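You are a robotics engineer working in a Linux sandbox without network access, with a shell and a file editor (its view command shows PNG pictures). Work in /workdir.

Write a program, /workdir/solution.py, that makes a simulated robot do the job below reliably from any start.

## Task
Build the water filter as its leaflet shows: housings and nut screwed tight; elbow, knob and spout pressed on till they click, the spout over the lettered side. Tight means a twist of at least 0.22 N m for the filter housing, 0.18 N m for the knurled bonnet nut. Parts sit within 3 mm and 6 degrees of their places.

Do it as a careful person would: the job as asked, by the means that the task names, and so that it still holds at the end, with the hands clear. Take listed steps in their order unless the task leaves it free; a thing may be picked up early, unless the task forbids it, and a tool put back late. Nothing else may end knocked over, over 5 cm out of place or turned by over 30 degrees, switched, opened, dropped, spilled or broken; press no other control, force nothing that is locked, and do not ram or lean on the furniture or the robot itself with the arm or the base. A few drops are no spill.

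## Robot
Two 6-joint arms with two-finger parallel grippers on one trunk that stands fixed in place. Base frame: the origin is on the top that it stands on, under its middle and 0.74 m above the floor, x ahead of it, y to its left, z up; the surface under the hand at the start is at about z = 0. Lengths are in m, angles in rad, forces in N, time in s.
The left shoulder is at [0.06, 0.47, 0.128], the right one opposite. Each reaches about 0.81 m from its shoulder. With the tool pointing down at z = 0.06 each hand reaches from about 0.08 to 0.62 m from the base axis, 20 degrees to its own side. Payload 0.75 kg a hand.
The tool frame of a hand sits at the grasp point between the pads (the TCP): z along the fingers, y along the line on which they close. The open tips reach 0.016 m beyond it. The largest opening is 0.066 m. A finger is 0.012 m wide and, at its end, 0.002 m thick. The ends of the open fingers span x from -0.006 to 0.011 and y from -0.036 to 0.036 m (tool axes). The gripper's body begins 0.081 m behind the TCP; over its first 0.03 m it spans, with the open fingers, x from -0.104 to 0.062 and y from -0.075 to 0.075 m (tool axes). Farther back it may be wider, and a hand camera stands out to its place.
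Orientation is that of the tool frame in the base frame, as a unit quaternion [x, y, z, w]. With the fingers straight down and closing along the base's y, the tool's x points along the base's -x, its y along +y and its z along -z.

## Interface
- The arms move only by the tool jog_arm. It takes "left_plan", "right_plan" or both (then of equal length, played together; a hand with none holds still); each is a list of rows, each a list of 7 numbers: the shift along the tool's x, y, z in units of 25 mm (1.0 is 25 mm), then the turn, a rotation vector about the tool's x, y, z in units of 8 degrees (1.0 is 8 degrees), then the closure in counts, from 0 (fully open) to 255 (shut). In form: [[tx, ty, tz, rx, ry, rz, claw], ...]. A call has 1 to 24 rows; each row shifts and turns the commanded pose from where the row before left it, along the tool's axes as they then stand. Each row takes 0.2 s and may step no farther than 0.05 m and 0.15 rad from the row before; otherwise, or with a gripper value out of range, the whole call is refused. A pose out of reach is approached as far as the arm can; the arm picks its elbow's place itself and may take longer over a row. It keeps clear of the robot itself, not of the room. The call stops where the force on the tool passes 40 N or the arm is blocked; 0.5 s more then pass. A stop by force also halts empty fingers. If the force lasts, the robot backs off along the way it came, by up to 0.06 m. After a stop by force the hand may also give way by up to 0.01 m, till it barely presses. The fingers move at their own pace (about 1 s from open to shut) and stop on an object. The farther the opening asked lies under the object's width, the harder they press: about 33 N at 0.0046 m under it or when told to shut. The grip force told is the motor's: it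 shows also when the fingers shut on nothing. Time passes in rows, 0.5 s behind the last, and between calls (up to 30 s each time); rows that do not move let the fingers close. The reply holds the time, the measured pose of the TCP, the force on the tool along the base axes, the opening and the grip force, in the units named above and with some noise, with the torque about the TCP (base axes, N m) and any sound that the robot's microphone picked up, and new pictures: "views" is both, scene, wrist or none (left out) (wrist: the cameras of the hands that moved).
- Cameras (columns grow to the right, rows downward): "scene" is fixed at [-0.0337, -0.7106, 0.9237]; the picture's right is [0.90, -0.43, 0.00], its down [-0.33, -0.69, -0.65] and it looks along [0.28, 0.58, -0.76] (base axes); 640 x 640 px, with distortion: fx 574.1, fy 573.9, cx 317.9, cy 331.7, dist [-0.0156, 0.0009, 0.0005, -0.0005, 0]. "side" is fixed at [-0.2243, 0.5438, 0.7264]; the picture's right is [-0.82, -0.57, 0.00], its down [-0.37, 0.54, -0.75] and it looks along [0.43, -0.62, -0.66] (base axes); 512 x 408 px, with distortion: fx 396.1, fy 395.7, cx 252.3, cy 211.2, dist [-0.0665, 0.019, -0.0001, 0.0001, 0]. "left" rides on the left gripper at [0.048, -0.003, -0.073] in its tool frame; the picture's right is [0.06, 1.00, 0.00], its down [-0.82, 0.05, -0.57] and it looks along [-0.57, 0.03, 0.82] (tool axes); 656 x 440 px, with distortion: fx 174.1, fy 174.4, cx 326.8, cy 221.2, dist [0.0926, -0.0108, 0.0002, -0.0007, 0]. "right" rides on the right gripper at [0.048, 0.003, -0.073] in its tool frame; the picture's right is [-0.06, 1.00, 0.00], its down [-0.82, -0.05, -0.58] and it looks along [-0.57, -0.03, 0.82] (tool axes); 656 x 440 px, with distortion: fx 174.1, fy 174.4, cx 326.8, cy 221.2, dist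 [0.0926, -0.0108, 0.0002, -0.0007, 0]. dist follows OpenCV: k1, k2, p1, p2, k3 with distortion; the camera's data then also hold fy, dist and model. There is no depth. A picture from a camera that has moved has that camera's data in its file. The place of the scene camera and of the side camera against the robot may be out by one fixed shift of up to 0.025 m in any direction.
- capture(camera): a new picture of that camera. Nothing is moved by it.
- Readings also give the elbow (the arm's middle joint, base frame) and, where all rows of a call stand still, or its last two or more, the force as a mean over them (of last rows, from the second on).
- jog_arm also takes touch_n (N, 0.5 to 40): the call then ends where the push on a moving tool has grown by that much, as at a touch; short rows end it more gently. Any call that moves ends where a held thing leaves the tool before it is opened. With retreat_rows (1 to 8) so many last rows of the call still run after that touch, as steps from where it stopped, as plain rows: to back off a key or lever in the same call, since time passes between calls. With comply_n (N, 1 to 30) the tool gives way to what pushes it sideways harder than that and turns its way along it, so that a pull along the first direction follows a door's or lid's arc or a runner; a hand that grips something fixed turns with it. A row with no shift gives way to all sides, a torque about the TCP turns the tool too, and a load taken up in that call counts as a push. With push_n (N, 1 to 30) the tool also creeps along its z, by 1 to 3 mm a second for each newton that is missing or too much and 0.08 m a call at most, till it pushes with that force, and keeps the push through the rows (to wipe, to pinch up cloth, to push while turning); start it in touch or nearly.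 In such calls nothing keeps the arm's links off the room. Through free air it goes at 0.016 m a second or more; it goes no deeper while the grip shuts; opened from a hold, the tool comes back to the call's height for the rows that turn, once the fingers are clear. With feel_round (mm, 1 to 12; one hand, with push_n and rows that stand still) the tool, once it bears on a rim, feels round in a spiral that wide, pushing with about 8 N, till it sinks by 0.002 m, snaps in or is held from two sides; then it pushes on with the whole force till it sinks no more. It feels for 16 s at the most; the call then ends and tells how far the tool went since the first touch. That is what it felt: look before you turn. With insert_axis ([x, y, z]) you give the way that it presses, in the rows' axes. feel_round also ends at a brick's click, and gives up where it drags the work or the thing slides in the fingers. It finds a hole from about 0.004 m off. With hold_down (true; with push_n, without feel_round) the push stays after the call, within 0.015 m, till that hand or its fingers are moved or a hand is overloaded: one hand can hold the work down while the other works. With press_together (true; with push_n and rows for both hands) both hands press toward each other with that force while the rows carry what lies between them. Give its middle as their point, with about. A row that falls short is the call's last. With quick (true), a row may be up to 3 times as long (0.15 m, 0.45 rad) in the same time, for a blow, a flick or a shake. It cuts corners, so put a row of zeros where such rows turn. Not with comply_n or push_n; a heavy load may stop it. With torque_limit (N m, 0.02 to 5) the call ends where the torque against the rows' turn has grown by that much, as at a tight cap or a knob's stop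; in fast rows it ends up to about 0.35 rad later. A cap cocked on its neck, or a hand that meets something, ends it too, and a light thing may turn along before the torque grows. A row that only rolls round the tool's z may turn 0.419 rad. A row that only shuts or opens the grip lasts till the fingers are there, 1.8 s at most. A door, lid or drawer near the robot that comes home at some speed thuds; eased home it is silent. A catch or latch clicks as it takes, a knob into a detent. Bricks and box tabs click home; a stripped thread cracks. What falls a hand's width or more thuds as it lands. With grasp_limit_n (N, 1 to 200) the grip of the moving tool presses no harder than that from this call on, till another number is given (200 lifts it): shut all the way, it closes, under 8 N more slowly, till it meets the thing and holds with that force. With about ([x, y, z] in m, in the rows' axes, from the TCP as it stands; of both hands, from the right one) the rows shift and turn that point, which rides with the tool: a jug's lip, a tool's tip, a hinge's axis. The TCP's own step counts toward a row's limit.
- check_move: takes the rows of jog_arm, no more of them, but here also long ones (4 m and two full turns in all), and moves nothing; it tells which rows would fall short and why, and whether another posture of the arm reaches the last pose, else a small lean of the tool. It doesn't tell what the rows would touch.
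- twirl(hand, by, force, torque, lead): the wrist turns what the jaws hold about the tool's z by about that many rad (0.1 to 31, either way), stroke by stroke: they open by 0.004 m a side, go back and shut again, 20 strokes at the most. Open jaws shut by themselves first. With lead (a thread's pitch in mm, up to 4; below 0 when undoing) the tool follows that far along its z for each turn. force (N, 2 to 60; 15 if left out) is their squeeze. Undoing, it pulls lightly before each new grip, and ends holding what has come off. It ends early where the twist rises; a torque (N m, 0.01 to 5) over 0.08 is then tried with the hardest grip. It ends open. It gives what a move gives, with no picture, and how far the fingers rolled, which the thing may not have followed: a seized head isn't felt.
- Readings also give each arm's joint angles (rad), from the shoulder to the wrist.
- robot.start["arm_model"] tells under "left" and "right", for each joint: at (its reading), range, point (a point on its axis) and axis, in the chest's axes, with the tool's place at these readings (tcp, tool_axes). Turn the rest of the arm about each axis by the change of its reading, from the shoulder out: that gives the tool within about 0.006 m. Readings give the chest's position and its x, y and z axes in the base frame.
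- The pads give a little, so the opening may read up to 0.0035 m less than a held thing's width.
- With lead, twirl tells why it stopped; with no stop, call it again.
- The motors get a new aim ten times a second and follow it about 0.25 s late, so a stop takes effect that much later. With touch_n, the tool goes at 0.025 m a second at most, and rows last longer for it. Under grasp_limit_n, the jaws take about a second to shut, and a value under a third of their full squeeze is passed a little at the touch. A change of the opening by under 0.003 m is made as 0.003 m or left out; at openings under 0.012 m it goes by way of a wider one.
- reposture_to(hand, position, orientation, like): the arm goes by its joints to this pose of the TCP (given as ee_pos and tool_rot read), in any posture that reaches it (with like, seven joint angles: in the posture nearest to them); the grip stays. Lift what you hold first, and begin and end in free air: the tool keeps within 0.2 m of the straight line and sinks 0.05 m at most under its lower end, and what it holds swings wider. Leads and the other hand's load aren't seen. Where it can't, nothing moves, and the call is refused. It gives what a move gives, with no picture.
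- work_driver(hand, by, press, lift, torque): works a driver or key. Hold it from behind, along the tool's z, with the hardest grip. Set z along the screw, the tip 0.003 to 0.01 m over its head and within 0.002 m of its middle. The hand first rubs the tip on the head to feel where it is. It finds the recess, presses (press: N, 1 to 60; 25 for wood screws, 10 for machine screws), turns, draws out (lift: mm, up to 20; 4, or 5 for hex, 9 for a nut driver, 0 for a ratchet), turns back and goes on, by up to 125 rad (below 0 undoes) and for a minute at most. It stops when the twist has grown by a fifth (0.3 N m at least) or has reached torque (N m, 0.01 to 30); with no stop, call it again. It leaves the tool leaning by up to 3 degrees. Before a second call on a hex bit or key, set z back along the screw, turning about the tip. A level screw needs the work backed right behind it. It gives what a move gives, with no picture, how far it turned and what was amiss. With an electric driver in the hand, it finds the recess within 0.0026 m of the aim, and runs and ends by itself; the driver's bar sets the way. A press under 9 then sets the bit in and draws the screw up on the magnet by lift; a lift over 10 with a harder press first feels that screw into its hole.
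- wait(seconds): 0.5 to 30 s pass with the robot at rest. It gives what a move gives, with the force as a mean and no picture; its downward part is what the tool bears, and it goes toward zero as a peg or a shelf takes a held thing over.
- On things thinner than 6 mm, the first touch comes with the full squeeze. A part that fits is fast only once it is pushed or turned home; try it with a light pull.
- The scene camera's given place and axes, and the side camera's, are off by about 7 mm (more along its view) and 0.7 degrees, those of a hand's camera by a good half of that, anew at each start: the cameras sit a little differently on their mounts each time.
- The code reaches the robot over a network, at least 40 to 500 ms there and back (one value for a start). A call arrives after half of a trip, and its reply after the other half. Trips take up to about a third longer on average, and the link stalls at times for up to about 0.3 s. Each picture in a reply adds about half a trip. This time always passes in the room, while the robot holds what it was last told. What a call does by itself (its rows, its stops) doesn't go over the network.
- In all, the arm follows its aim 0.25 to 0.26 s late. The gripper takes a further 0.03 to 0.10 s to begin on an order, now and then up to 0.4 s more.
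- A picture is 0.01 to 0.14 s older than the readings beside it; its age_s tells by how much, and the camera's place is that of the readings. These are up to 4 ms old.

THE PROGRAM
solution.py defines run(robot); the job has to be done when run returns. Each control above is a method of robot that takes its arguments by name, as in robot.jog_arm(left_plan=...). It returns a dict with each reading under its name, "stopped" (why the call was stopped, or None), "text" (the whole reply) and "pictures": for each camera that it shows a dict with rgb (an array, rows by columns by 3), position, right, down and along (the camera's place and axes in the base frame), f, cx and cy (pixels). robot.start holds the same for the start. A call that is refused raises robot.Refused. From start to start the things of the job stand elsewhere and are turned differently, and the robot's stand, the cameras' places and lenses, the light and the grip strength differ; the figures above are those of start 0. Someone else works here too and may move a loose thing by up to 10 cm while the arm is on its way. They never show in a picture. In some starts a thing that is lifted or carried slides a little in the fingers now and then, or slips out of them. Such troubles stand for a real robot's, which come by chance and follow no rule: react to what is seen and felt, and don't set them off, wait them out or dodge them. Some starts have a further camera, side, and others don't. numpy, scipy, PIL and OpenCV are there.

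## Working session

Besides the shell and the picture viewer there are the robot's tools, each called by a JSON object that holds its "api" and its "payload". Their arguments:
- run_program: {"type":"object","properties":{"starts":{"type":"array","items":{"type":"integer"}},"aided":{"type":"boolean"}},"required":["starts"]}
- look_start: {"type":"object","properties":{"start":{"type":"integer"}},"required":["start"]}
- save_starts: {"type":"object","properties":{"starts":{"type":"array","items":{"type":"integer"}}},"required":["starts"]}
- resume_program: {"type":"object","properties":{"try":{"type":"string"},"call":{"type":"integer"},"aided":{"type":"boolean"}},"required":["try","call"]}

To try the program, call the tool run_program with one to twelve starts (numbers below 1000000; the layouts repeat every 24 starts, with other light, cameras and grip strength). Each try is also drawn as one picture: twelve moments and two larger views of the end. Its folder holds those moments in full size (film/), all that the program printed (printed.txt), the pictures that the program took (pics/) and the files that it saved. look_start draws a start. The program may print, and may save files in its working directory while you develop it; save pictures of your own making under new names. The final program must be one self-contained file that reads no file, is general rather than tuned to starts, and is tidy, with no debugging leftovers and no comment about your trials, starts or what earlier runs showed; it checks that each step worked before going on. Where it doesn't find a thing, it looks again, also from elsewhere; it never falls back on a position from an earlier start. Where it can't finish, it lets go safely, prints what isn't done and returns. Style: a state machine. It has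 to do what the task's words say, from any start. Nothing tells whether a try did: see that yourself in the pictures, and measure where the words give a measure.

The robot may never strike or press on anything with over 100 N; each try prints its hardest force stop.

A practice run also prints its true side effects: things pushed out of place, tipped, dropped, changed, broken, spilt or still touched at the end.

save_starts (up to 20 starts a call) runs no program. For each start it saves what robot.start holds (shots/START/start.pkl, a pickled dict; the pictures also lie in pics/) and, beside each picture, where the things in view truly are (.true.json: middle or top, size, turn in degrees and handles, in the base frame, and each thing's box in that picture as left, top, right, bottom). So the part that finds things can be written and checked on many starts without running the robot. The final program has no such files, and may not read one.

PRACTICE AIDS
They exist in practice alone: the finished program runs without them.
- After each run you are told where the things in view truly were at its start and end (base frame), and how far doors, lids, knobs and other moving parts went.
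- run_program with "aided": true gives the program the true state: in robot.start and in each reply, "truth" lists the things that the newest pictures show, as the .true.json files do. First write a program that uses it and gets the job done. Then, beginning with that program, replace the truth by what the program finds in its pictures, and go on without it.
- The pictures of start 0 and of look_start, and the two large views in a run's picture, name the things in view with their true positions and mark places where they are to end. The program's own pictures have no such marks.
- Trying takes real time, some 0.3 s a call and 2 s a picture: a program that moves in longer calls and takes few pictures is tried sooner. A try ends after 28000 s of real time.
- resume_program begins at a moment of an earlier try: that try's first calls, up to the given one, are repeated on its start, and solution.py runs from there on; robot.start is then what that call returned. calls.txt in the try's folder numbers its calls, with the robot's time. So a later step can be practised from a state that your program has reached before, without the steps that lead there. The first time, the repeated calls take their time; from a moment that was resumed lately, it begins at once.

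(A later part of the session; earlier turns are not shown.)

{"api": "run_program", "payload": {"starts": [116,117,118,119,120,121,122,123,124,125], "aided": true}}

```text
start 116: the program ran to its end; ended at 724 s after 524 calls; force stops 0; side effects: none; picture: runs/050_start116/film.png
truly, at the start (base frame, m): filter base middle [0.17, -0.055, 0.028], turned -76.0 degrees; green check valve middle [0.042, 0.077, 0.006], turned -107.0 degrees; red gasket middle [0.057, 0.235, 0.014], turned -112.0 degrees; pleated sediment cartridge middle [0.201, 0.164, 0.043], turned -63.0 degrees; cartridge stopper middle [0.255, -0.392, 0.024], turned -86.0 degrees; red gasket middle [0.023, 0.149, 0.014], turned -112.0 degrees; carbon cartridge middle [0.257, 0.271, 0.043], turned -99.0 degrees; cartridge stopper middle [0.258, -0.442, 0.024], turned -87.0 degrees; brass valve core middle [0.046, -0.282, 0.023], turned -85.0 degrees; spout collar middle [0.041, -0.156, 0.008], turned -99.0 degrees; inlet elbow middle [0.253, -0.324, 0.029], turned -97.0 degrees; filter housing middle [0.351, 0.127, 0.065], turned -58.0 degrees; filter housing middle [0.451, 0.221, 0.065], turned -65.0 degrees; knurled bonnet nut middle [0.312, -0.192, 0.007], turned -62.0 degrees; blue tap knob middle [0.339, -0.301, 0.012], turned -106.0 degrees; gooseneck spout middle [0.24, -0.478, 0.072], turned -128.0 degrees
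truly, at the end (base frame, m): filter base middle [0.17, -0.055, 0.028], turned -76.0 degrees; green check valve middle [-0.035, 0.13, 0.006], turned -109.0 degrees; red gasket middle [0.057, 0.235, 0.014], turned -112.0 degrees; pleated sediment cartridge middle [0.201, 0.164, 0.043], turned -63.0 degrees; cartridge stopper middle [0.255, -0.392, 0.024], turned -86.0 degrees; red gasket middle [0.023, 0.149, 0.014], turned -112.0 degrees; carbon cartridge middle [0.257, 0.271, 0.043], turned -99.0 degrees; cartridge stopper middle [0.258, -0.442, 0.024], turned -87.0 degrees; brass valve core middle [0.046, -0.282, 0.023], turned -85.0 degrees; spout collar middle [0.041, -0.156, 0.008], turned -99.0 degrees; inlet elbow middle [0.253, -0.324, 0.029], turned -97.0 degrees; filter housing middle [0.351, 0.127, 0.065], turned -58.0 degrees; filter housing middle [0.451, 0.221, 0.065], turned -65.0 degrees; knurled bonnet nut middle [0.312, -0.192, 0.007], turned -62.0 degrees; blue tap knob middle [0.339, -0.301, 0.012], turned -106.0 degrees; gooseneck spout middle [0.24, -0.478, 0.072], turned -128.0 degrees
check valve, approach: it is not where it was
check valve, choose_grip: no hand can take it where it is
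check valve, choose_grip: no hand can take it where it is
check valve, choose_grip: no hand can take it where it is
check valve, choose_grip: no hand can take it where it is
check valve, choose_grip: no hand can take it where it is
check valve, choose_grip: no hand can take it where it is
check valve, choose_grip: no hand can take it where it is
check valve, choose_grip: no hand can take it where it is
Not done: check valve, elbow

start 117: the program ran to its end; ended at 879 s after 472 calls; force stops 0; side effects: none; picture: runs/050_start117/film.png
truly, at the start (base frame, m): filter base middle [0.215, -0.031, 0.028], turned -85.0 degrees; green check valve middle [0.09, 0.094, 0.006], turned -74.0 degrees; red gasket middle [0.068, 0.335, 0.014], turned -88.0 degrees; pleated sediment cartridge middle [0.286, 0.169, 0.043], turned -110.0 degrees; cartridge stopper middle [0.265, -0.363, 0.024], turned -89.0 degrees; red gasket middle [0.071, 0.243, 0.014], turned -88.0 degrees; carbon cartridge middle [0.227, 0.262, 0.043], turned -58.0 degrees; cartridge stopper middle [0.265, -0.413, 0.024], turned -89.0 degrees; brass valve core middle [0.055, -0.306, 0.023], turned -77.0 degrees; spout collar middle [0.092, -0.138, 0.008], turned -95.0 degrees; inlet elbow middle [0.264, -0.295, 0.029], turned -89.0 degrees; filter housing middle [0.337, 0.059, 0.065], turned -70.0 degrees; filter housing middle [0.341, 0.324, 0.065], turned -113.0 degrees; knurled bonnet nut middle [0.384, -0.175, 0.007], turned -113.0 degrees; blue tap knob middle [0.377, -0.293, 0.012], turned -57.0 degrees; gooseneck spout middle [0.244, -0.468, 0.072], turned -89.0 degrees
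truly, at the end (base frame, m): filter base middle [0.215, -0.031, 0.028], turned -85.0 degrees; green check valve middle [0.348, -0.107, 0.006], turned 177.0 degrees; red gasket middle [0.068, 0.335, 0.014], turned -88.0 degrees; pleated sediment cartridge middle [0.286, 0.169, 0.043], turned -110.0 degrees; cartridge stopper middle [0.265, -0.363, 0.024], turned -89.0 degrees; red gasket middle [0.071, 0.243, 0.014], turned -88.0 degrees; carbon cartridge middle [0.227, 0.262, 0.043], turned -58.0 degrees; cartridge stopper middle [0.265, -0.413, 0.024], turned -89.0 degrees; brass valve core middle [0.055, -0.306, 0.023], turned -77.0 degrees; spout collar middle [0.092, -0.138, 0.008], turned -95.0 degrees; inlet elbow middle [0.264, -0.295, 0.029], turned -89.0 degrees; filter housing middle [0.337, 0.059, 0.065], turned -70.0 degrees; filter housing middle [0.341, 0.324, 0.065], turned -113.0 degrees; knurled bonnet nut middle [0.384, -0.175, 0.007], turned -113.0 degrees; blue tap knob middle [0.377, -0.293, 0.012], turned -57.0 degrees; gooseneck spout middle [0.244, -0.468, 0.072], turned -89.0 degrees
check valve, bring: dropped for practice
check valve, grasp: the fingers did not close on it
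check valve, grasp: the fingers did not close on it
check valve, grasp: the fingers did not close on it
check valve, grasp: the fingers did not close on it
Not done: check valve, gasket

start 118: the program ran to its end; ended at 767 s after 460 calls; force stops 0; side effects: none; picture: runs/050_start118/film.png
truly, at the start (base frame, m): filter base middle [0.167, -0.046, 0.028], turned -71.0 degrees; green check valve middle [-0.013, 0.092, 0.006], turned -96.0 degrees; red gasket middle [-0.022, 0.292, 0.014], turned -85.0 degrees; pleated sediment cartridge middle [0.055, 0.174, 0.043], turned -99.0 degrees; cartridge stopper middle [0.206, -0.331, 0.024], turned -90.0 degrees; red gasket middle [-0.014, 0.2, 0.014], turned -85.0 degrees; carbon cartridge middle [0.163, 0.261, 0.043], turned -82.0 degrees; cartridge stopper middle [0.205, -0.381, 0.024], turned -90.0 degrees; brass valve core middle [0.13, -0.345, 0.023], turned -107.0 degrees; spout collar middle [0.036, -0.19, 0.008], turned -103.0 degrees; inlet elbow middle [0.206, -0.263, 0.029], turned -90.0 degrees; filter housing middle [0.361, 0.166, 0.065], turned -63.0 degrees; filter housing middle [0.276, 0.274, 0.065], turned -56.0 degrees; knurled bonnet nut middle [0.294, -0.263, 0.007], turned -82.0 degrees; blue tap knob middle [0.28, -0.353, 0.012], turned -92.0 degrees; gooseneck spout middle [0.184, -0.436, 0.072], turned -90.0 degrees
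truly, at the end (base frame, m): filter base middle [0.167, -0.046, 0.028], turned -71.0 degrees; green check valve middle [0.033, 0.089, 0.006], turned -117.0 degrees; red gasket middle [-0.022, 0.292, 0.014], turned -85.0 degrees; pleated sediment cartridge middle [0.055, 0.174, 0.043], turned -99.0 degrees; cartridge stopper middle [0.206, -0.331, 0.024], turned -90.0 degrees; red gasket middle [-0.014, 0.2, 0.014], turned -85.0 degrees; carbon cartridge middle [0.163, 0.261, 0.043], turned -82.0 degrees; cartridge stopper middle [0.205, -0.381, 0.024], turned -90.0 degrees; brass valve core middle [0.13, -0.345, 0.023], turned -107.0 degrees; spout collar middle [0.036, -0.19, 0.008], turned -103.0 degrees; inlet elbow middle [0.206, -0.263, 0.029], turned -90.0 degrees; filter housing middle [0.361, 0.166, 0.065], turned -63.0 degrees; filter housing middle [0.276, 0.274, 0.065], turned -56.0 degrees; knurled bonnet nut middle [0.294, -0.263, 0.007], turned -82.0 degrees; blue tap knob middle [0.28, -0.353, 0.012], turned -92.0 degrees; gooseneck spout middle [0.184, -0.436, 0.072], turned -90.0 degrees
check valve, bring: dropped for practice
check valve, grasp: the fingers did not close on it
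check valve, grasp: the fingers did not close on it
check valve, grasp: the fingers did not close on it
check valve, grasp: the fingers did not close on it
check valve, grasp: the fingers did not close on it
check valve, grasp: the fingers did not close on it
check valve, grasp: the fingers did not close on it
check valve, grasp: the fingers did not close on it
Not done: check valve

start 119: the program ran to its end; ended at 963 s after 503 calls; force stops 0; side effects: none; picture: runs/050_start119/film.png
truly, at the start (base frame, m): filter base middle [0.218, -0.053, 0.028], turned -109.0 degrees; green check valve middle [0.025, 0.072, 0.006], turned -97.0 degrees; red gasket middle [0.047, 0.313, 0.014], turned -58.0 degrees; pleated sediment cartridge middle [0.211, 0.214, 0.043], turned -62.0 degrees; cartridge stopper middle [0.22, -0.391, 0.024], turned -80.0 degrees; red gasket middle [0.095, 0.235, 0.014], turned -58.0 degrees; carbon cartridge middle [0.316, 0.261, 0.043], turned -68.0 degrees; cartridge stopper middle [0.217, -0.44, 0.024], turned -82.0 degrees; brass valve core middle [0.029, -0.237, 0.023], turned -87.0 degrees; spout collar middle [0.078, -0.282, 0.008], turned -79.0 degrees; inlet elbow middle [0.225, -0.323, 0.029], turned -89.0 degrees; filter housing middle [0.365, 0.165, 0.065], turned -83.0 degrees; filter housing middle [0.237, 0.344, 0.065], turned -73.0 degrees; knurled bonnet nut middle [0.348, -0.202, 0.007], turned -84.0 degrees; blue tap knob middle [0.338, -0.32, 0.012], turned -98.0 degrees; gooseneck spout middle [0.192, -0.489, 0.072], turned -106.0 degrees
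truly, at the end (base frame, m): filter base middle [0.218, -0.053, 0.028], turned -109.0 degrees; green check valve middle [0.322, -0.004, 0.006], turned -88.0 degrees; red gasket middle [0.047, 0.313, 0.014], turned -58.0 degrees; pleated sediment cartridge middle [0.211, 0.214, 0.043], turned -62.0 degrees; cartridge stopper middle [0.22, -0.391, 0.024], turned -80.0 degrees; red gasket middle [0.095, 0.235, 0.014], turned -58.0 degrees; carbon cartridge middle [0.316, 0.261, 0.043], turned -68.0 degrees; cartridge stopper middle [0.217, -0.44, 0.024], turned -82.0 degrees; brass valve core middle [0.029, -0.237, 0.023], turned -87.0 degrees; spout collar middle [0.078, -0.282, 0.008], turned -79.0 degrees; inlet elbow middle [0.225, -0.323, 0.029], turned -89.0 degrees; filter housing middle [0.366, 0.164, 0.065], turned -82.0 degrees; filter housing middle [0.237, 0.344, 0.065], turned -73.0 degrees; knurled bonnet nut middle [0.348, -0.202, 0.007], turned -84.0 degrees; blue tap knob middle [0.338, -0.32, 0.012], turned -98.0 degrees; gooseneck spout middle [0.192, -0.489, 0.072], turned -106.0 degrees
check valve, bring: dropped for practice
check valve, grasp: the fingers did not close on it
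check valve, grasp: the fingers did not close on it
check valve, grasp: the fingers did not close on it
check valve, approach: it is not where it was
Not done: check valve

start 120: the program ran to its end; ended at 1594 s after 849 calls; force stops 0; side effects: none; picture: runs/050_start120/film.png
truly, at the start (base frame, m): filter base middle [0.171, -0.049, 0.028], turned -89.0 degrees; green check valve middle [0.259, 0.093, 0.006], turned -91.0 degrees; red gasket middle [0.05, 0.231, 0.014], turned -122.0 degrees; pleated sediment cartridge middle [0.209, 0.158, 0.043], turned -92.0 degrees; cartridge stopper middle [0.23, -0.378, 0.024], turned -88.0 degrees; red gasket middle [0.001, 0.153, 0.014], turned -122.0 degrees; carbon cartridge middle [0.28, 0.258, 0.043], turned -109.0 degrees; cartridge stopper middle [0.232, -0.428, 0.024], turned -88.0 degrees; brass valve core middle [0.079, -0.281, 0.023], turned -123.0 degrees; spout collar middle [0.067, -0.216, 0.008], turned -100.0 degrees; inlet elbow middle [0.228, -0.31, 0.029], turned -88.0 degrees; filter housing middle [0.351, 0.112, 0.065], turned -89.0 degrees; filter housing middle [0.419, 0.234, 0.065], turned -118.0 degrees; knurled bonnet nut middle [0.275, -0.189, 0.007], turned -106.0 degrees; blue tap knob middle [0.333, -0.296, 0.012], turned -80.0 degrees; gooseneck spout middle [0.212, -0.483, 0.072], turned -88.0 degrees
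truly, at the end (base frame, m): filter base middle [0.171, -0.049, 0.028], turned -89.0 degrees; green check valve middle [0.259, 0.093, 0.006], turned -91.0 degrees; red gasket middle [0.05, 0.231, 0.014], turned -122.0 degrees; pleated sediment cartridge middle [0.209, 0.158, 0.043], turned -92.0 degrees; cartridge stopper middle [0.23, -0.378, 0.024], turned -88.0 degrees; red gasket middle [0.001, 0.153, 0.014], turned -122.0 degrees; carbon cartridge middle [0.28, 0.258, 0.043], turned -109.0 degrees; cartridge stopper middle [0.232, -0.428, 0.024], turned -88.0 degrees; brass valve core middle [0.173, -0.123, 0.053], turned 72.0 degrees; spout collar middle [0.067, -0.216, 0.008], turned -100.0 degrees; inlet elbow middle [0.228, -0.31, 0.029], turned -88.0 degrees; filter housing middle [0.351, 0.111, 0.065], turned -90.0 degrees; filter housing middle [0.419, 0.234, 0.065], turned -118.0 degrees; knurled bonnet nut middle [0.173, -0.122, 0.059], turned 115.0 degrees; blue tap knob middle [0.333, -0.296, 0.012], turned -80.0 degrees; gooseneck spout middle [0.212, -0.483, 0.072], turned -88.0 degrees
valve core, bring: dropped for practice
valve core, bring: dropped for practice
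valve core, bring: dropped for practice
bonnet nut, bring: dropped for practice
bonnet nut, bring: dropped for practice
bonnet nut, bring: dropped for practice
bonnet nut, insert: it does not go in
bonnet nut, insert: it does not go in
bonnet nut, screw: it does not get tight

start 121: the program ran to its end; ended at 1544 s after 593 calls; force stops 0; side effects: none; picture: runs/050_start121/film.png
truly, at the start (base frame, m): filter base middle [0.191, -0.062, 0.028], turned -106.0 degrees; green check valve middle [0.067, 0.09, 0.006], turned -59.0 degrees; red gasket middle [0.161, 0.307, 0.014], turned -90.0 degrees; pleated sediment cartridge middle [0.194, 0.138, 0.043], turned -72.0 degrees; cartridge stopper middle [0.279, -0.402, 0.024], turned -84.0 degrees; red gasket middle [0.161, 0.215, 0.014], turned -90.0 degrees; carbon cartridge middle [0.267, 0.283, 0.043], turned -129.0 degrees; cartridge stopper middle [0.281, -0.452, 0.024], turned -84.0 degrees; brass valve core middle [0.066, -0.356, 0.023], turned -72.0 degrees; spout collar middle [0.147, -0.288, 0.008], turned -127.0 degrees; inlet elbow middle [0.277, -0.335, 0.029], turned -95.0 degrees; filter housing middle [0.351, 0.129, 0.065], turned -122.0 degrees; filter housing middle [0.361, 0.291, 0.065], turned -73.0 degrees; knurled bonnet nut middle [0.347, -0.237, 0.007], turned -84.0 degrees; blue tap knob middle [0.352, -0.409, 0.012], turned -101.0 degrees; gooseneck spout middle [0.254, -0.479, 0.072], turned -101.0 degrees
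truly, at the end (base frame, m): filter base middle [0.191, -0.062, 0.028], turned -106.0 degrees; green check valve middle [0.067, 0.09, 0.006], turned -59.0 degrees; red gasket middle [0.161, 0.307, 0.014], turned -90.0 degrees; pleated sediment cartridge middle [0.194, 0.138, 0.043], turned -72.0 degrees; cartridge stopper middle [0.279, -0.402, 0.024], turned -84.0 degrees; red gasket middle [0.161, 0.215, 0.014], turned -90.0 degrees; carbon cartridge middle [0.267, 0.283, 0.043], turned -129.0 degrees; cartridge stopper middle [0.281, -0.451, 0.024], turned -86.0 degrees; brass valve core middle [0.066, -0.356, 0.023], turned -72.0 degrees; spout collar middle [0.153, -0.187, 0.038], turned -45.0 degrees; inlet elbow middle [0.277, -0.335, 0.029], turned -95.0 degrees; filter housing middle [0.351, 0.129, 0.065], turned -122.0 degrees; filter housing middle [0.361, 0.291, 0.065], turned -73.0 degrees; knurled bonnet nut middle [0.347, -0.237, 0.007], turned -84.0 degrees; blue tap knob middle [0.352, -0.409, 0.012], turned -101.0 degrees; gooseneck spout middle [0.134, -0.18, 0.096], turned -106.0 degrees
collar, bring: dropped for practice
collar, bring: stopped in row 1 (right hand): the held thing left the tool; the commanded 
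spout, approach: it is not between the fingers
spout, bring: dropped for practice
spout, bring: dropped for practice
The filter is built.

start 122: the program ran to its end; ended at 1580 s after 786 calls; force stops 0; side effects: none; picture: runs/050_start122/film.png
truly, at the start (base frame, m): filter base middle [0.151, -0.059, 0.028], turned -89.0 degrees; green check valve middle [0.256, 0.154, 0.006], turned -74.0 degrees; red gasket middle [0.053, 0.255, 0.014], turned -75.0 degrees; pleated sediment cartridge middle [0.161, 0.22, 0.043], turned -129.0 degrees; cartridge stopper middle [0.251, -0.382, 0.024], turned -100.0 degrees; red gasket middle [0.077, 0.166, 0.014], turned -75.0 degrees; carbon cartridge middle [0.327, 0.209, 0.043], turned -120.0 degrees; cartridge stopper middle [0.242, -0.432, 0.024], turned -100.0 degrees; brass valve core middle [0.061, -0.29, 0.023], turned -115.0 degrees; spout collar middle [0.024, -0.171, 0.008], turned -125.0 degrees; inlet elbow middle [0.263, -0.316, 0.029], turned -100.0 degrees; filter housing middle [0.368, 0.132, 0.065], turned -65.0 degrees; filter housing middle [0.419, 0.231, 0.065], turned -118.0 degrees; knurled bonnet nut middle [0.308, -0.176, 0.007], turned -77.0 degrees; blue tap knob middle [0.355, -0.369, 0.012], turned -112.0 degrees; gooseneck spout middle [0.211, -0.482, 0.072], turned -100.0 degrees
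truly, at the end (base frame, m): filter base middle [0.151, -0.059, 0.028], turned -89.0 degrees; green check valve middle [0.256, 0.154, 0.006], turned -74.0 degrees; red gasket middle [0.053, 0.255, 0.014], turned -75.0 degrees; pleated sediment cartridge middle [0.161, 0.22, 0.043], turned -129.0 degrees; cartridge stopper middle [0.252, -0.383, 0.024], turned -100.0 degrees; red gasket middle [0.077, 0.166, 0.014], turned -75.0 degrees; carbon cartridge middle [0.327, 0.209, 0.043], turned -120.0 degrees; cartridge stopper middle [0.242, -0.432, 0.024], turned -100.0 degrees; brass valve core middle [0.152, -0.133, 0.053], turned -45.0 degrees; spout collar middle [0.021, -0.166, 0.008], turned -120.0 degrees; inlet elbow middle [0.264, -0.316, 0.029], turned -100.0 degrees; filter housing middle [0.368, 0.132, 0.065], turned -65.0 degrees; filter housing middle [0.419, 0.231, 0.065], turned -118.0 degrees; knurled bonnet nut middle [0.152, -0.133, 0.05], turned -130.0 degrees; blue tap knob middle [0.152, -0.133, 0.078], turned 53.0 degrees; gooseneck spout middle [0.212, -0.482, 0.072], turned -100.0 degrees
valve core, bring: dropped for practice
bonnet nut, bring: dropped for practice
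bonnet nut, bring: dropped for practice
knob, bring: dropped for practice
knob, bring: dropped for practice
knob, approach: it is not where it was
knob, bring: dropped for practice
The filter is built.

start 123: the program ran to its end; ended at 1590 s after 901 calls; force stops 0; side effects: none; picture: runs/050_start123/film.png
truly, at the start (base frame, m): filter base middle [0.147, -0.069, 0.028], turned -91.0 degrees; green check valve middle [0.039, 0.13, 0.006], turned -90.0 degrees; red gasket middle [0.07, 0.296, 0.014], turned -115.0 degrees; pleated sediment cartridge middle [0.218, 0.215, 0.043], turned -79.0 degrees; cartridge stopper middle [0.245, -0.352, 0.024], turned -85.0 degrees; red gasket middle [0.032, 0.212, 0.014], turned -115.0 degrees; carbon cartridge middle [0.33, 0.207, 0.043], turned -88.0 degrees; cartridge stopper middle [0.25, -0.402, 0.024], turned -85.0 degrees; brass valve core middle [0.08, -0.333, 0.023], turned -107.0 degrees; spout collar middle [0.098, -0.266, 0.008], turned -94.0 degrees; inlet elbow middle [0.239, -0.285, 0.029], turned -85.0 degrees; filter housing middle [0.279, 0.06, 0.065], turned -104.0 degrees; filter housing middle [0.327, 0.28, 0.065], turned -57.0 degrees; knurled bonnet nut middle [0.271, -0.161, 0.007], turned -90.0 degrees; blue tap knob middle [0.339, -0.319, 0.012], turned -64.0 degrees; gooseneck spout middle [0.234, -0.458, 0.072], turned -85.0 degrees
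truly, at the end (base frame, m): filter base middle [0.147, -0.069, 0.028], turned -91.0 degrees; green check valve middle [0.039, 0.13, 0.006], turned -90.0 degrees; red gasket middle [0.07, 0.296, 0.014], turned -115.0 degrees; pleated sediment cartridge middle [0.218, 0.215, 0.043], turned -79.0 degrees; cartridge stopper middle [0.245, -0.352, 0.024], turned -85.0 degrees; red gasket middle [0.032, 0.212, 0.014], turned -115.0 degrees; carbon cartridge middle [0.33, 0.207, 0.043], turned -88.0 degrees; cartridge stopper middle [0.25, -0.402, 0.024], turned -85.0 degrees; brass valve core middle [0.08, -0.333, 0.023], turned -107.0 degrees; spout collar middle [0.16, -0.239, 0.016], turned -161.0 degrees; inlet elbow middle [0.239, -0.285, 0.029], turned -85.0 degrees; filter housing middle [0.279, 0.06, 0.065], turned -104.0 degrees; filter housing middle [0.327, 0.28, 0.065], turned -57.0 degrees; knurled bonnet nut middle [0.271, -0.161, 0.007], turned -90.0 degrees; blue tap knob middle [0.339, -0.319, 0.012], turned -64.0 degrees; gooseneck spout middle [0.234, -0.458, 0.072], turned -85.0 degrees
collar, bring: dropped for practice
collar, bring: dropped for practice
collar, bring: dropped for practice
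collar, bring: dropped for practice
collar, search: the arm does not get there
collar, search: it is nowhere to be seen
collar, search: the arm does not get there
collar, search: it is nowhere to be seen
collar, search: it is nowhere to be seen

start 124: the program ran to its end; ended at 1961 s after 804 calls; force stops 0; side effects: none; picture: runs/050_start124/film.png
truly, at the start (base frame, m): filter base middle [0.213, -0.04, 0.028], turned -90.0 degrees; green check valve middle [0.164, 0.149, 0.006], turned -78.0 degrees; red gasket middle [0.218, 0.341, 0.014], turned -85.0 degrees; pleated sediment cartridge middle [0.214, 0.157, 0.043], turned -85.0 degrees; cartridge stopper middle [0.264, -0.316, 0.024], turned -88.0 degrees; red gasket middle [0.226, 0.249, 0.014], turned -85.0 degrees; carbon cartridge middle [0.309, 0.152, 0.043], turned -78.0 degrees; cartridge stopper middle [0.266, -0.366, 0.024], turned -88.0 degrees; brass valve core middle [0.057, -0.271, 0.023], turned -68.0 degrees; spout collar middle [0.131, -0.254, 0.008], turned -120.0 degrees; inlet elbow middle [0.261, -0.249, 0.029], turned -88.0 degrees; filter housing middle [0.348, 0.052, 0.065], turned -69.0 degrees; filter housing middle [0.374, 0.273, 0.065], turned -115.0 degrees; knurled bonnet nut middle [0.358, -0.315, 0.007], turned -95.0 degrees; blue tap knob middle [0.354, -0.415, 0.012], turned -101.0 degrees; gooseneck spout middle [0.247, -0.422, 0.072], turned -88.0 degrees
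truly, at the end (base frame, m): filter base middle [0.213, -0.04, 0.028], turned -90.0 degrees; green check valve middle [0.056, 0.1, 0.006], turned 38.0 degrees; red gasket middle [0.218, 0.341, 0.014], turned -85.0 degrees; pleated sediment cartridge middle [0.213, 0.036, 0.087], turned 96.0 degrees; cartridge stopper middle [0.264, -0.316, 0.024], turned -88.0 degrees; red gasket middle [0.226, 0.249, 0.014], turned -85.0 degrees; carbon cartridge middle [0.309, 0.152, 0.043], turned -78.0 degrees; cartridge stopper middle [0.324, -0.094, 0.011], turned 10.0 degrees; brass valve core middle [0.057, -0.271, 0.023], turned -68.0 degrees; spout collar middle [0.131, -0.254, 0.008], turned -120.0 degrees; inlet elbow middle [0.261, -0.249, 0.029], turned -88.0 degrees; filter housing middle [0.348, 0.052, 0.065], turned -69.0 degrees; filter housing middle [0.374, 0.273, 0.065], turned -115.0 degrees; knurled bonnet nut middle [0.358, -0.315, 0.007], turned -95.0 degrees; blue tap knob middle [0.354, -0.415, 0.012], turned -101.0 degrees; gooseneck spout middle [0.246, -0.422, 0.072], turned -88.0 degrees
sediment cartridge, bring: dropped for practice
sediment cartridge, bring: dropped for practice
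stopper, bring: dropped for practice
stopper, grasp: the fingers did not close on it
stopper, grasp: the fingers did not close on it
stopper, grasp: the fingers did not close on it
stopper, bring: dropped for practice

start 125: the program ran to its end; ended at 2599 s after 809 calls; force stops 0; side effects: none; picture: runs/050_start125/film.png
truly, at the start (base frame, m): filter base middle [0.168, -0.033, 0.028], turned -78.0 degrees; green check valve middle [0.169, 0.171, 0.006], turned -89.0 degrees; red gasket middle [0.077, 0.332, 0.014], turned -75.0 degrees; pleated sediment cartridge middle [0.241, 0.218, 0.043], turned -81.0 degrees; cartridge stopper middle [0.262, -0.351, 0.024], turned -87.0 degrees; red gasket middle [0.101, 0.243, 0.014], turned -75.0 degrees; carbon cartridge middle [0.25, 0.3, 0.043], turned -71.0 degrees; cartridge stopper middle [0.265, -0.401, 0.024], turned -87.0 degrees; brass valve core middle [0.056, -0.209, 0.023], turned -118.0 degrees; spout collar middle [0.116, -0.257, 0.008], turned -88.0 degrees; inlet elbow middle [0.258, -0.283, 0.029], turned -87.0 degrees; filter housing middle [0.334, 0.068, 0.065], turned -94.0 degrees; filter housing middle [0.354, 0.154, 0.065], turned -121.0 degrees; knurled bonnet nut middle [0.37, -0.275, 0.007], turned -93.0 degrees; blue tap knob middle [0.346, -0.402, 0.012], turned -105.0 degrees; gooseneck spout middle [0.246, -0.457, 0.072], turned -87.0 degrees
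truly, at the end (base frame, m): filter base middle [0.168, -0.033, 0.028], turned -78.0 degrees; green check valve middle [0.169, 0.171, 0.006], turned -89.0 degrees; red gasket middle [0.077, 0.332, 0.014], turned -75.0 degrees; pleated sediment cartridge middle [0.241, 0.218, 0.043], turned -81.0 degrees; cartridge stopper middle [0.262, -0.351, 0.024], turned -87.0 degrees; red gasket middle [0.101, 0.243, 0.014], turned -75.0 degrees; carbon cartridge middle [0.25, 0.3, 0.043], turned -71.0 degrees; cartridge stopper middle [0.264, -0.401, 0.024], turned -87.0 degrees; brass valve core middle [0.056, -0.209, 0.023], turned -118.0 degrees; spout collar middle [0.116, -0.257, 0.008], turned -88.0 degrees; inlet elbow middle [0.285, 0.02, 0.008], turned 56.0 degrees; filter housing middle [0.334, 0.068, 0.065], turned -94.0 degrees; filter housing middle [0.354, 0.154, 0.065], turned -121.0 degrees; knurled bonnet nut middle [0.37, -0.275, 0.007], turned -93.0 degrees; blue tap knob middle [0.346, -0.402, 0.012], turned -105.0 degrees; gooseneck spout middle [0.246, -0.457, 0.072], turned -87.0 degrees
elbow, bring: dropped for practice
elbow, bring: dropped for practice
elbow, choose_grip: no hand can take it where it is
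elbow, choose_grip: no hand can take it where it is
elbow, choose_grip: no hand can take it where it is
elbow, choose_grip: no hand can take it where it is
```

```bash
cd /workdir && ls -la . src dev bak && wc -l src/* && ls runs | tail -30
```

```text
.:
total 168
drwxr-xr-x  10 agent agent   4096 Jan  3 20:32 .
drwxr-xr-x  22 root  root    4096 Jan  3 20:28 ..
drwxr-xr-x   4 agent agent   4096 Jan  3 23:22 bak
-rw-r--r--   1 agent agent    653 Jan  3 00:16 build.py
drwxr-xr-x   2 agent agent   4096 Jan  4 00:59 dev
drwxr-xr-x   2 agent agent   4096 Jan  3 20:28 pics
drwxr-xr-x 124 agent agent   4096 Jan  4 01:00 runs
drwxr-xr-x  26 agent agent   4096 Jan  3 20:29 shots
-rw-r--r--   1 agent agent 121033 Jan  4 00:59 solution.py
drwxr-xr-x   2 agent agent   4096 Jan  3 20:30 src
drwxr-xr-x   3 agent agent   4096 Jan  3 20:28 start0
drwxr-xr-x   2 agent agent   4096 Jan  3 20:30 view

bak:
total 16
drwxr-xr-x  4 agent agent 4096 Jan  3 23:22 .
drwxr-xr-x 10 agent agent 4096 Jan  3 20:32 ..
drwxr-xr-x  2 agent agent 4096 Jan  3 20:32 src_037
drwxr-xr-x  2 agent agent 4096 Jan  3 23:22 src_048

dev:
total 1456
drwxr-xr-x  2 agent agent   4096 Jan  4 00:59 .
drwxr-xr-x 10 agent agent   4096 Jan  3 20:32 ..
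-rw-r--r--  1 agent agent    186 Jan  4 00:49 _e.py
-rw-r--r--  1 agent agent     41 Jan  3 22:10 _h.py
-rw-r--r--  1 agent agent  10571 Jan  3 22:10 _resume.py
-rw-r--r--  1 agent agent    874 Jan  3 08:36 _t.py
-rw-r--r--  1 agent agent    327 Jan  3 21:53 _w.py
-rw-r--r--  1 agent agent    424 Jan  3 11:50 _x.py
-rw-r--r--  1 agent agent    974 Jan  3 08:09 _y.py
-rw-r--r--  1 agent agent   1529 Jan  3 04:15 bias.py
-rw-r--r--  1 agent agent   1706 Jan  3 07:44 bt.py
-rw-r--r--  1 agent agent   2812 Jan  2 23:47 c1.py
-rw-r--r--  1 agent agent    396 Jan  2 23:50 c2.py
-rw-r--r--  1 agent agent   1964 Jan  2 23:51 c3.py
-rw-r--r--  1 agent agent   2213 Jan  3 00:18 cal5.pkl
-rw-r--r--  1 agent agent   1088 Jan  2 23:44 cam0.py
-rw-r--r--  1 agent agent   2403 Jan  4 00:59 drop.py
-rw-r--r--  1 agent agent    483 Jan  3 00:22 ed.py
-rw-r--r--  1 agent agent   5464 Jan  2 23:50 ef.py
-rw-r--r--  1 agent agent    372 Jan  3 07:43 fv.py
-rw-r--r--  1 agent agent    756 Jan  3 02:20 hold.py
-rw-r--r--  1 agent agent   5372 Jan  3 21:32 hooks.py
-rw-r--r--  1 agent agent    836 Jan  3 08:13 hs.py
-rw-r--r--  1 agent agent   1567 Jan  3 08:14 ht.py
-rw-r--r--  1 agent agent   1331 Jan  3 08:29 it.py
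-rw-r--r--  1 agent agent    847 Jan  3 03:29 j1.py
-rw-r--r--  1 agent agent    489 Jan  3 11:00 jj.py
-rw-r--r--  1 agent agent   1562 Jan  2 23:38 k1.py
-rw-r--r--  1 agent agent   1608 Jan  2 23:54 kin.py
-rw-r--r--  1 agent agent    913 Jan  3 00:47 lag.py
-rw-r--r--  1 agent agent   1363 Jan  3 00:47 lag2.py
-rw-r--r--  1 agent agent   1751 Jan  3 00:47 lag3.py
-rw-r--r--  1 agent agent   3438 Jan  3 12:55 lib.py
-rw-r--r--  1 agent agent   1068 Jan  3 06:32 lk.py
-rw-r--r--  1 agent agent    508 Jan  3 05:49 m1.py
-rw-r--r--  1 agent agent   2026 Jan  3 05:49 m2.py
-rw-r--r--  1 agent agent    542 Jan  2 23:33 mont.py
-rwxr-xr-x  1 agent agent    222 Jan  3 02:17 nt.sh
-rw-r--r--  1 agent agent    333 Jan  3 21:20 oj.py
-rw-r--r--  1 agent agent    802 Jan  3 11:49 pb.py
-rw-r--r--  1 agent agent 283090 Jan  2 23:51 poses0.pkl
-rw-r--r--  1 agent agent 304201 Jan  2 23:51 poses24.pkl
-rw-r--r--  1 agent agent 293755 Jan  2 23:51 poses48.pkl
-rw-r--r--  1 agent agent 293997 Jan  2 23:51 poses72.pkl
-rw-r--r--  1 agent agent   1732 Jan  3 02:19 prof.py
-rw-r--r--  1 agent agent    419 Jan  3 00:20 res.py
-rw-r--r--  1 agent agent    312 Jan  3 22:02 s108.py
-rw-r--r--  1 agent agent    273 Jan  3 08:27 sg.py
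-rw-r--r--  1 agent agent    749 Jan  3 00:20 sn.py
-rw-r--r--  1 agent agent   1403 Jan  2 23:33 stat.py
-rwxr-xr-x  1 agent agent    495 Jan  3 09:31 sum.sh
-rw-r--r--  1 agent agent   1157 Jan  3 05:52 sv0.py
-rw-r--r--  1 agent agent    774 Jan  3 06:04 sv1.py
-rw-r--r--  1 agent agent   1851 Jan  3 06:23 sv2.py
-rw-r--r--  1 agent agent    422 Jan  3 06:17 sv3.py
-rw-r--r--  1 agent agent    544 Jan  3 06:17 sv4.py
-rw-r--r--  1 agent agent   1077 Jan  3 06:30 sv5.py
-rw-r--r--  1 agent agent    831 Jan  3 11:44 sy.py
-rw-r--r--  1 agent agent    519 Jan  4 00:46 t1.py
-rw-r--r--  1 agent agent    568 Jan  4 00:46 t2.py
-rw-r--r--  1 agent agent    719 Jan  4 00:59 t3.py
-rw-r--r--  1 agent agent    339 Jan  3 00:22 t4.py
-rw-r--r--  1 agent agent    341 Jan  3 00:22 t5.py
-rw-r--r--  1 agent agent    839 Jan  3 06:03 t6.py
-rw-r--r--  1 agent agent    535 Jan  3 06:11 t7.py
-rw-r--r--  1 agent agent    917 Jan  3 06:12 t8.py
-rw-r--r--  1 agent agent   1842 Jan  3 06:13 t9.py
-rw-r--r--  1 agent agent    595 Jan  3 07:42 tr.py
-rw-r--r--  1 agent agent   1227 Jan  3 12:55 ut.py
-rw-r--r--  1 agent agent    380 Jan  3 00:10 v1.py
-rw-r--r--  1 agent agent    910 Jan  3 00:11 v2.py
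-rw-r--r--  1 agent agent    752 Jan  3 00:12 v3.py
-rw-r--r--  1 agent agent   2026 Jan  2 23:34 x0.py
-rw-r--r--  1 agent agent   4006 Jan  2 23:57 x1.py
-rw-r--r--  1 agent agent    738 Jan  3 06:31 yw.py

src:
total 140
drwxr-xr-x  2 agent agent  4096 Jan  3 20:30 .
drwxr-xr-x 10 agent agent  4096 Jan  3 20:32 ..
-rw-r--r--  1 agent agent  2400 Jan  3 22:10 a_geometry.py
-rw-r--r--  1 agent agent 13665 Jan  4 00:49 b_shapes.py
-rw-r--r--  1 agent agent 11472 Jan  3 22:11 c_vision.py
-rw-r--r--  1 agent agent 12358 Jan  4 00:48 d_arm.py
-rw-r--r--  1 agent agent  5459 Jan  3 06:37 e_calibration.py
-rw-r--r--  1 agent agent  9206 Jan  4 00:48 f_room.py
-rw-r--r--  1 agent agent 10880 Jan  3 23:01 g_search.py
-rw-r--r--  1 agent agent  4149 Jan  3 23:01 h_steps.py
-rw-r--r--  1 agent agent 43650 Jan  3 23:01 i_job.py
    95 src/a_geometry.py
   272 src/b_shapes.py
   233 src/c_vision.py
   224 src/d_arm.py
   107 src/e_calibration.py
   165 src/f_room.py
   195 src/g_search.py
    92 src/h_steps.py
   787 src/i_job.py
  2170 total
048_start116
048_start117
048_start118
048_start119
048_start120
048_start121
048_start122
048_start123
048_start124
048_start125
049_start116
049_start117
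049_start118
049_start119
049_start120
049_start121
049_start122
049_start123
049_start124
049_start125
050_start116
050_start117
050_start118
050_start119
050_start120
050_start121
050_start122
050_start123
050_start124
050_start125
```

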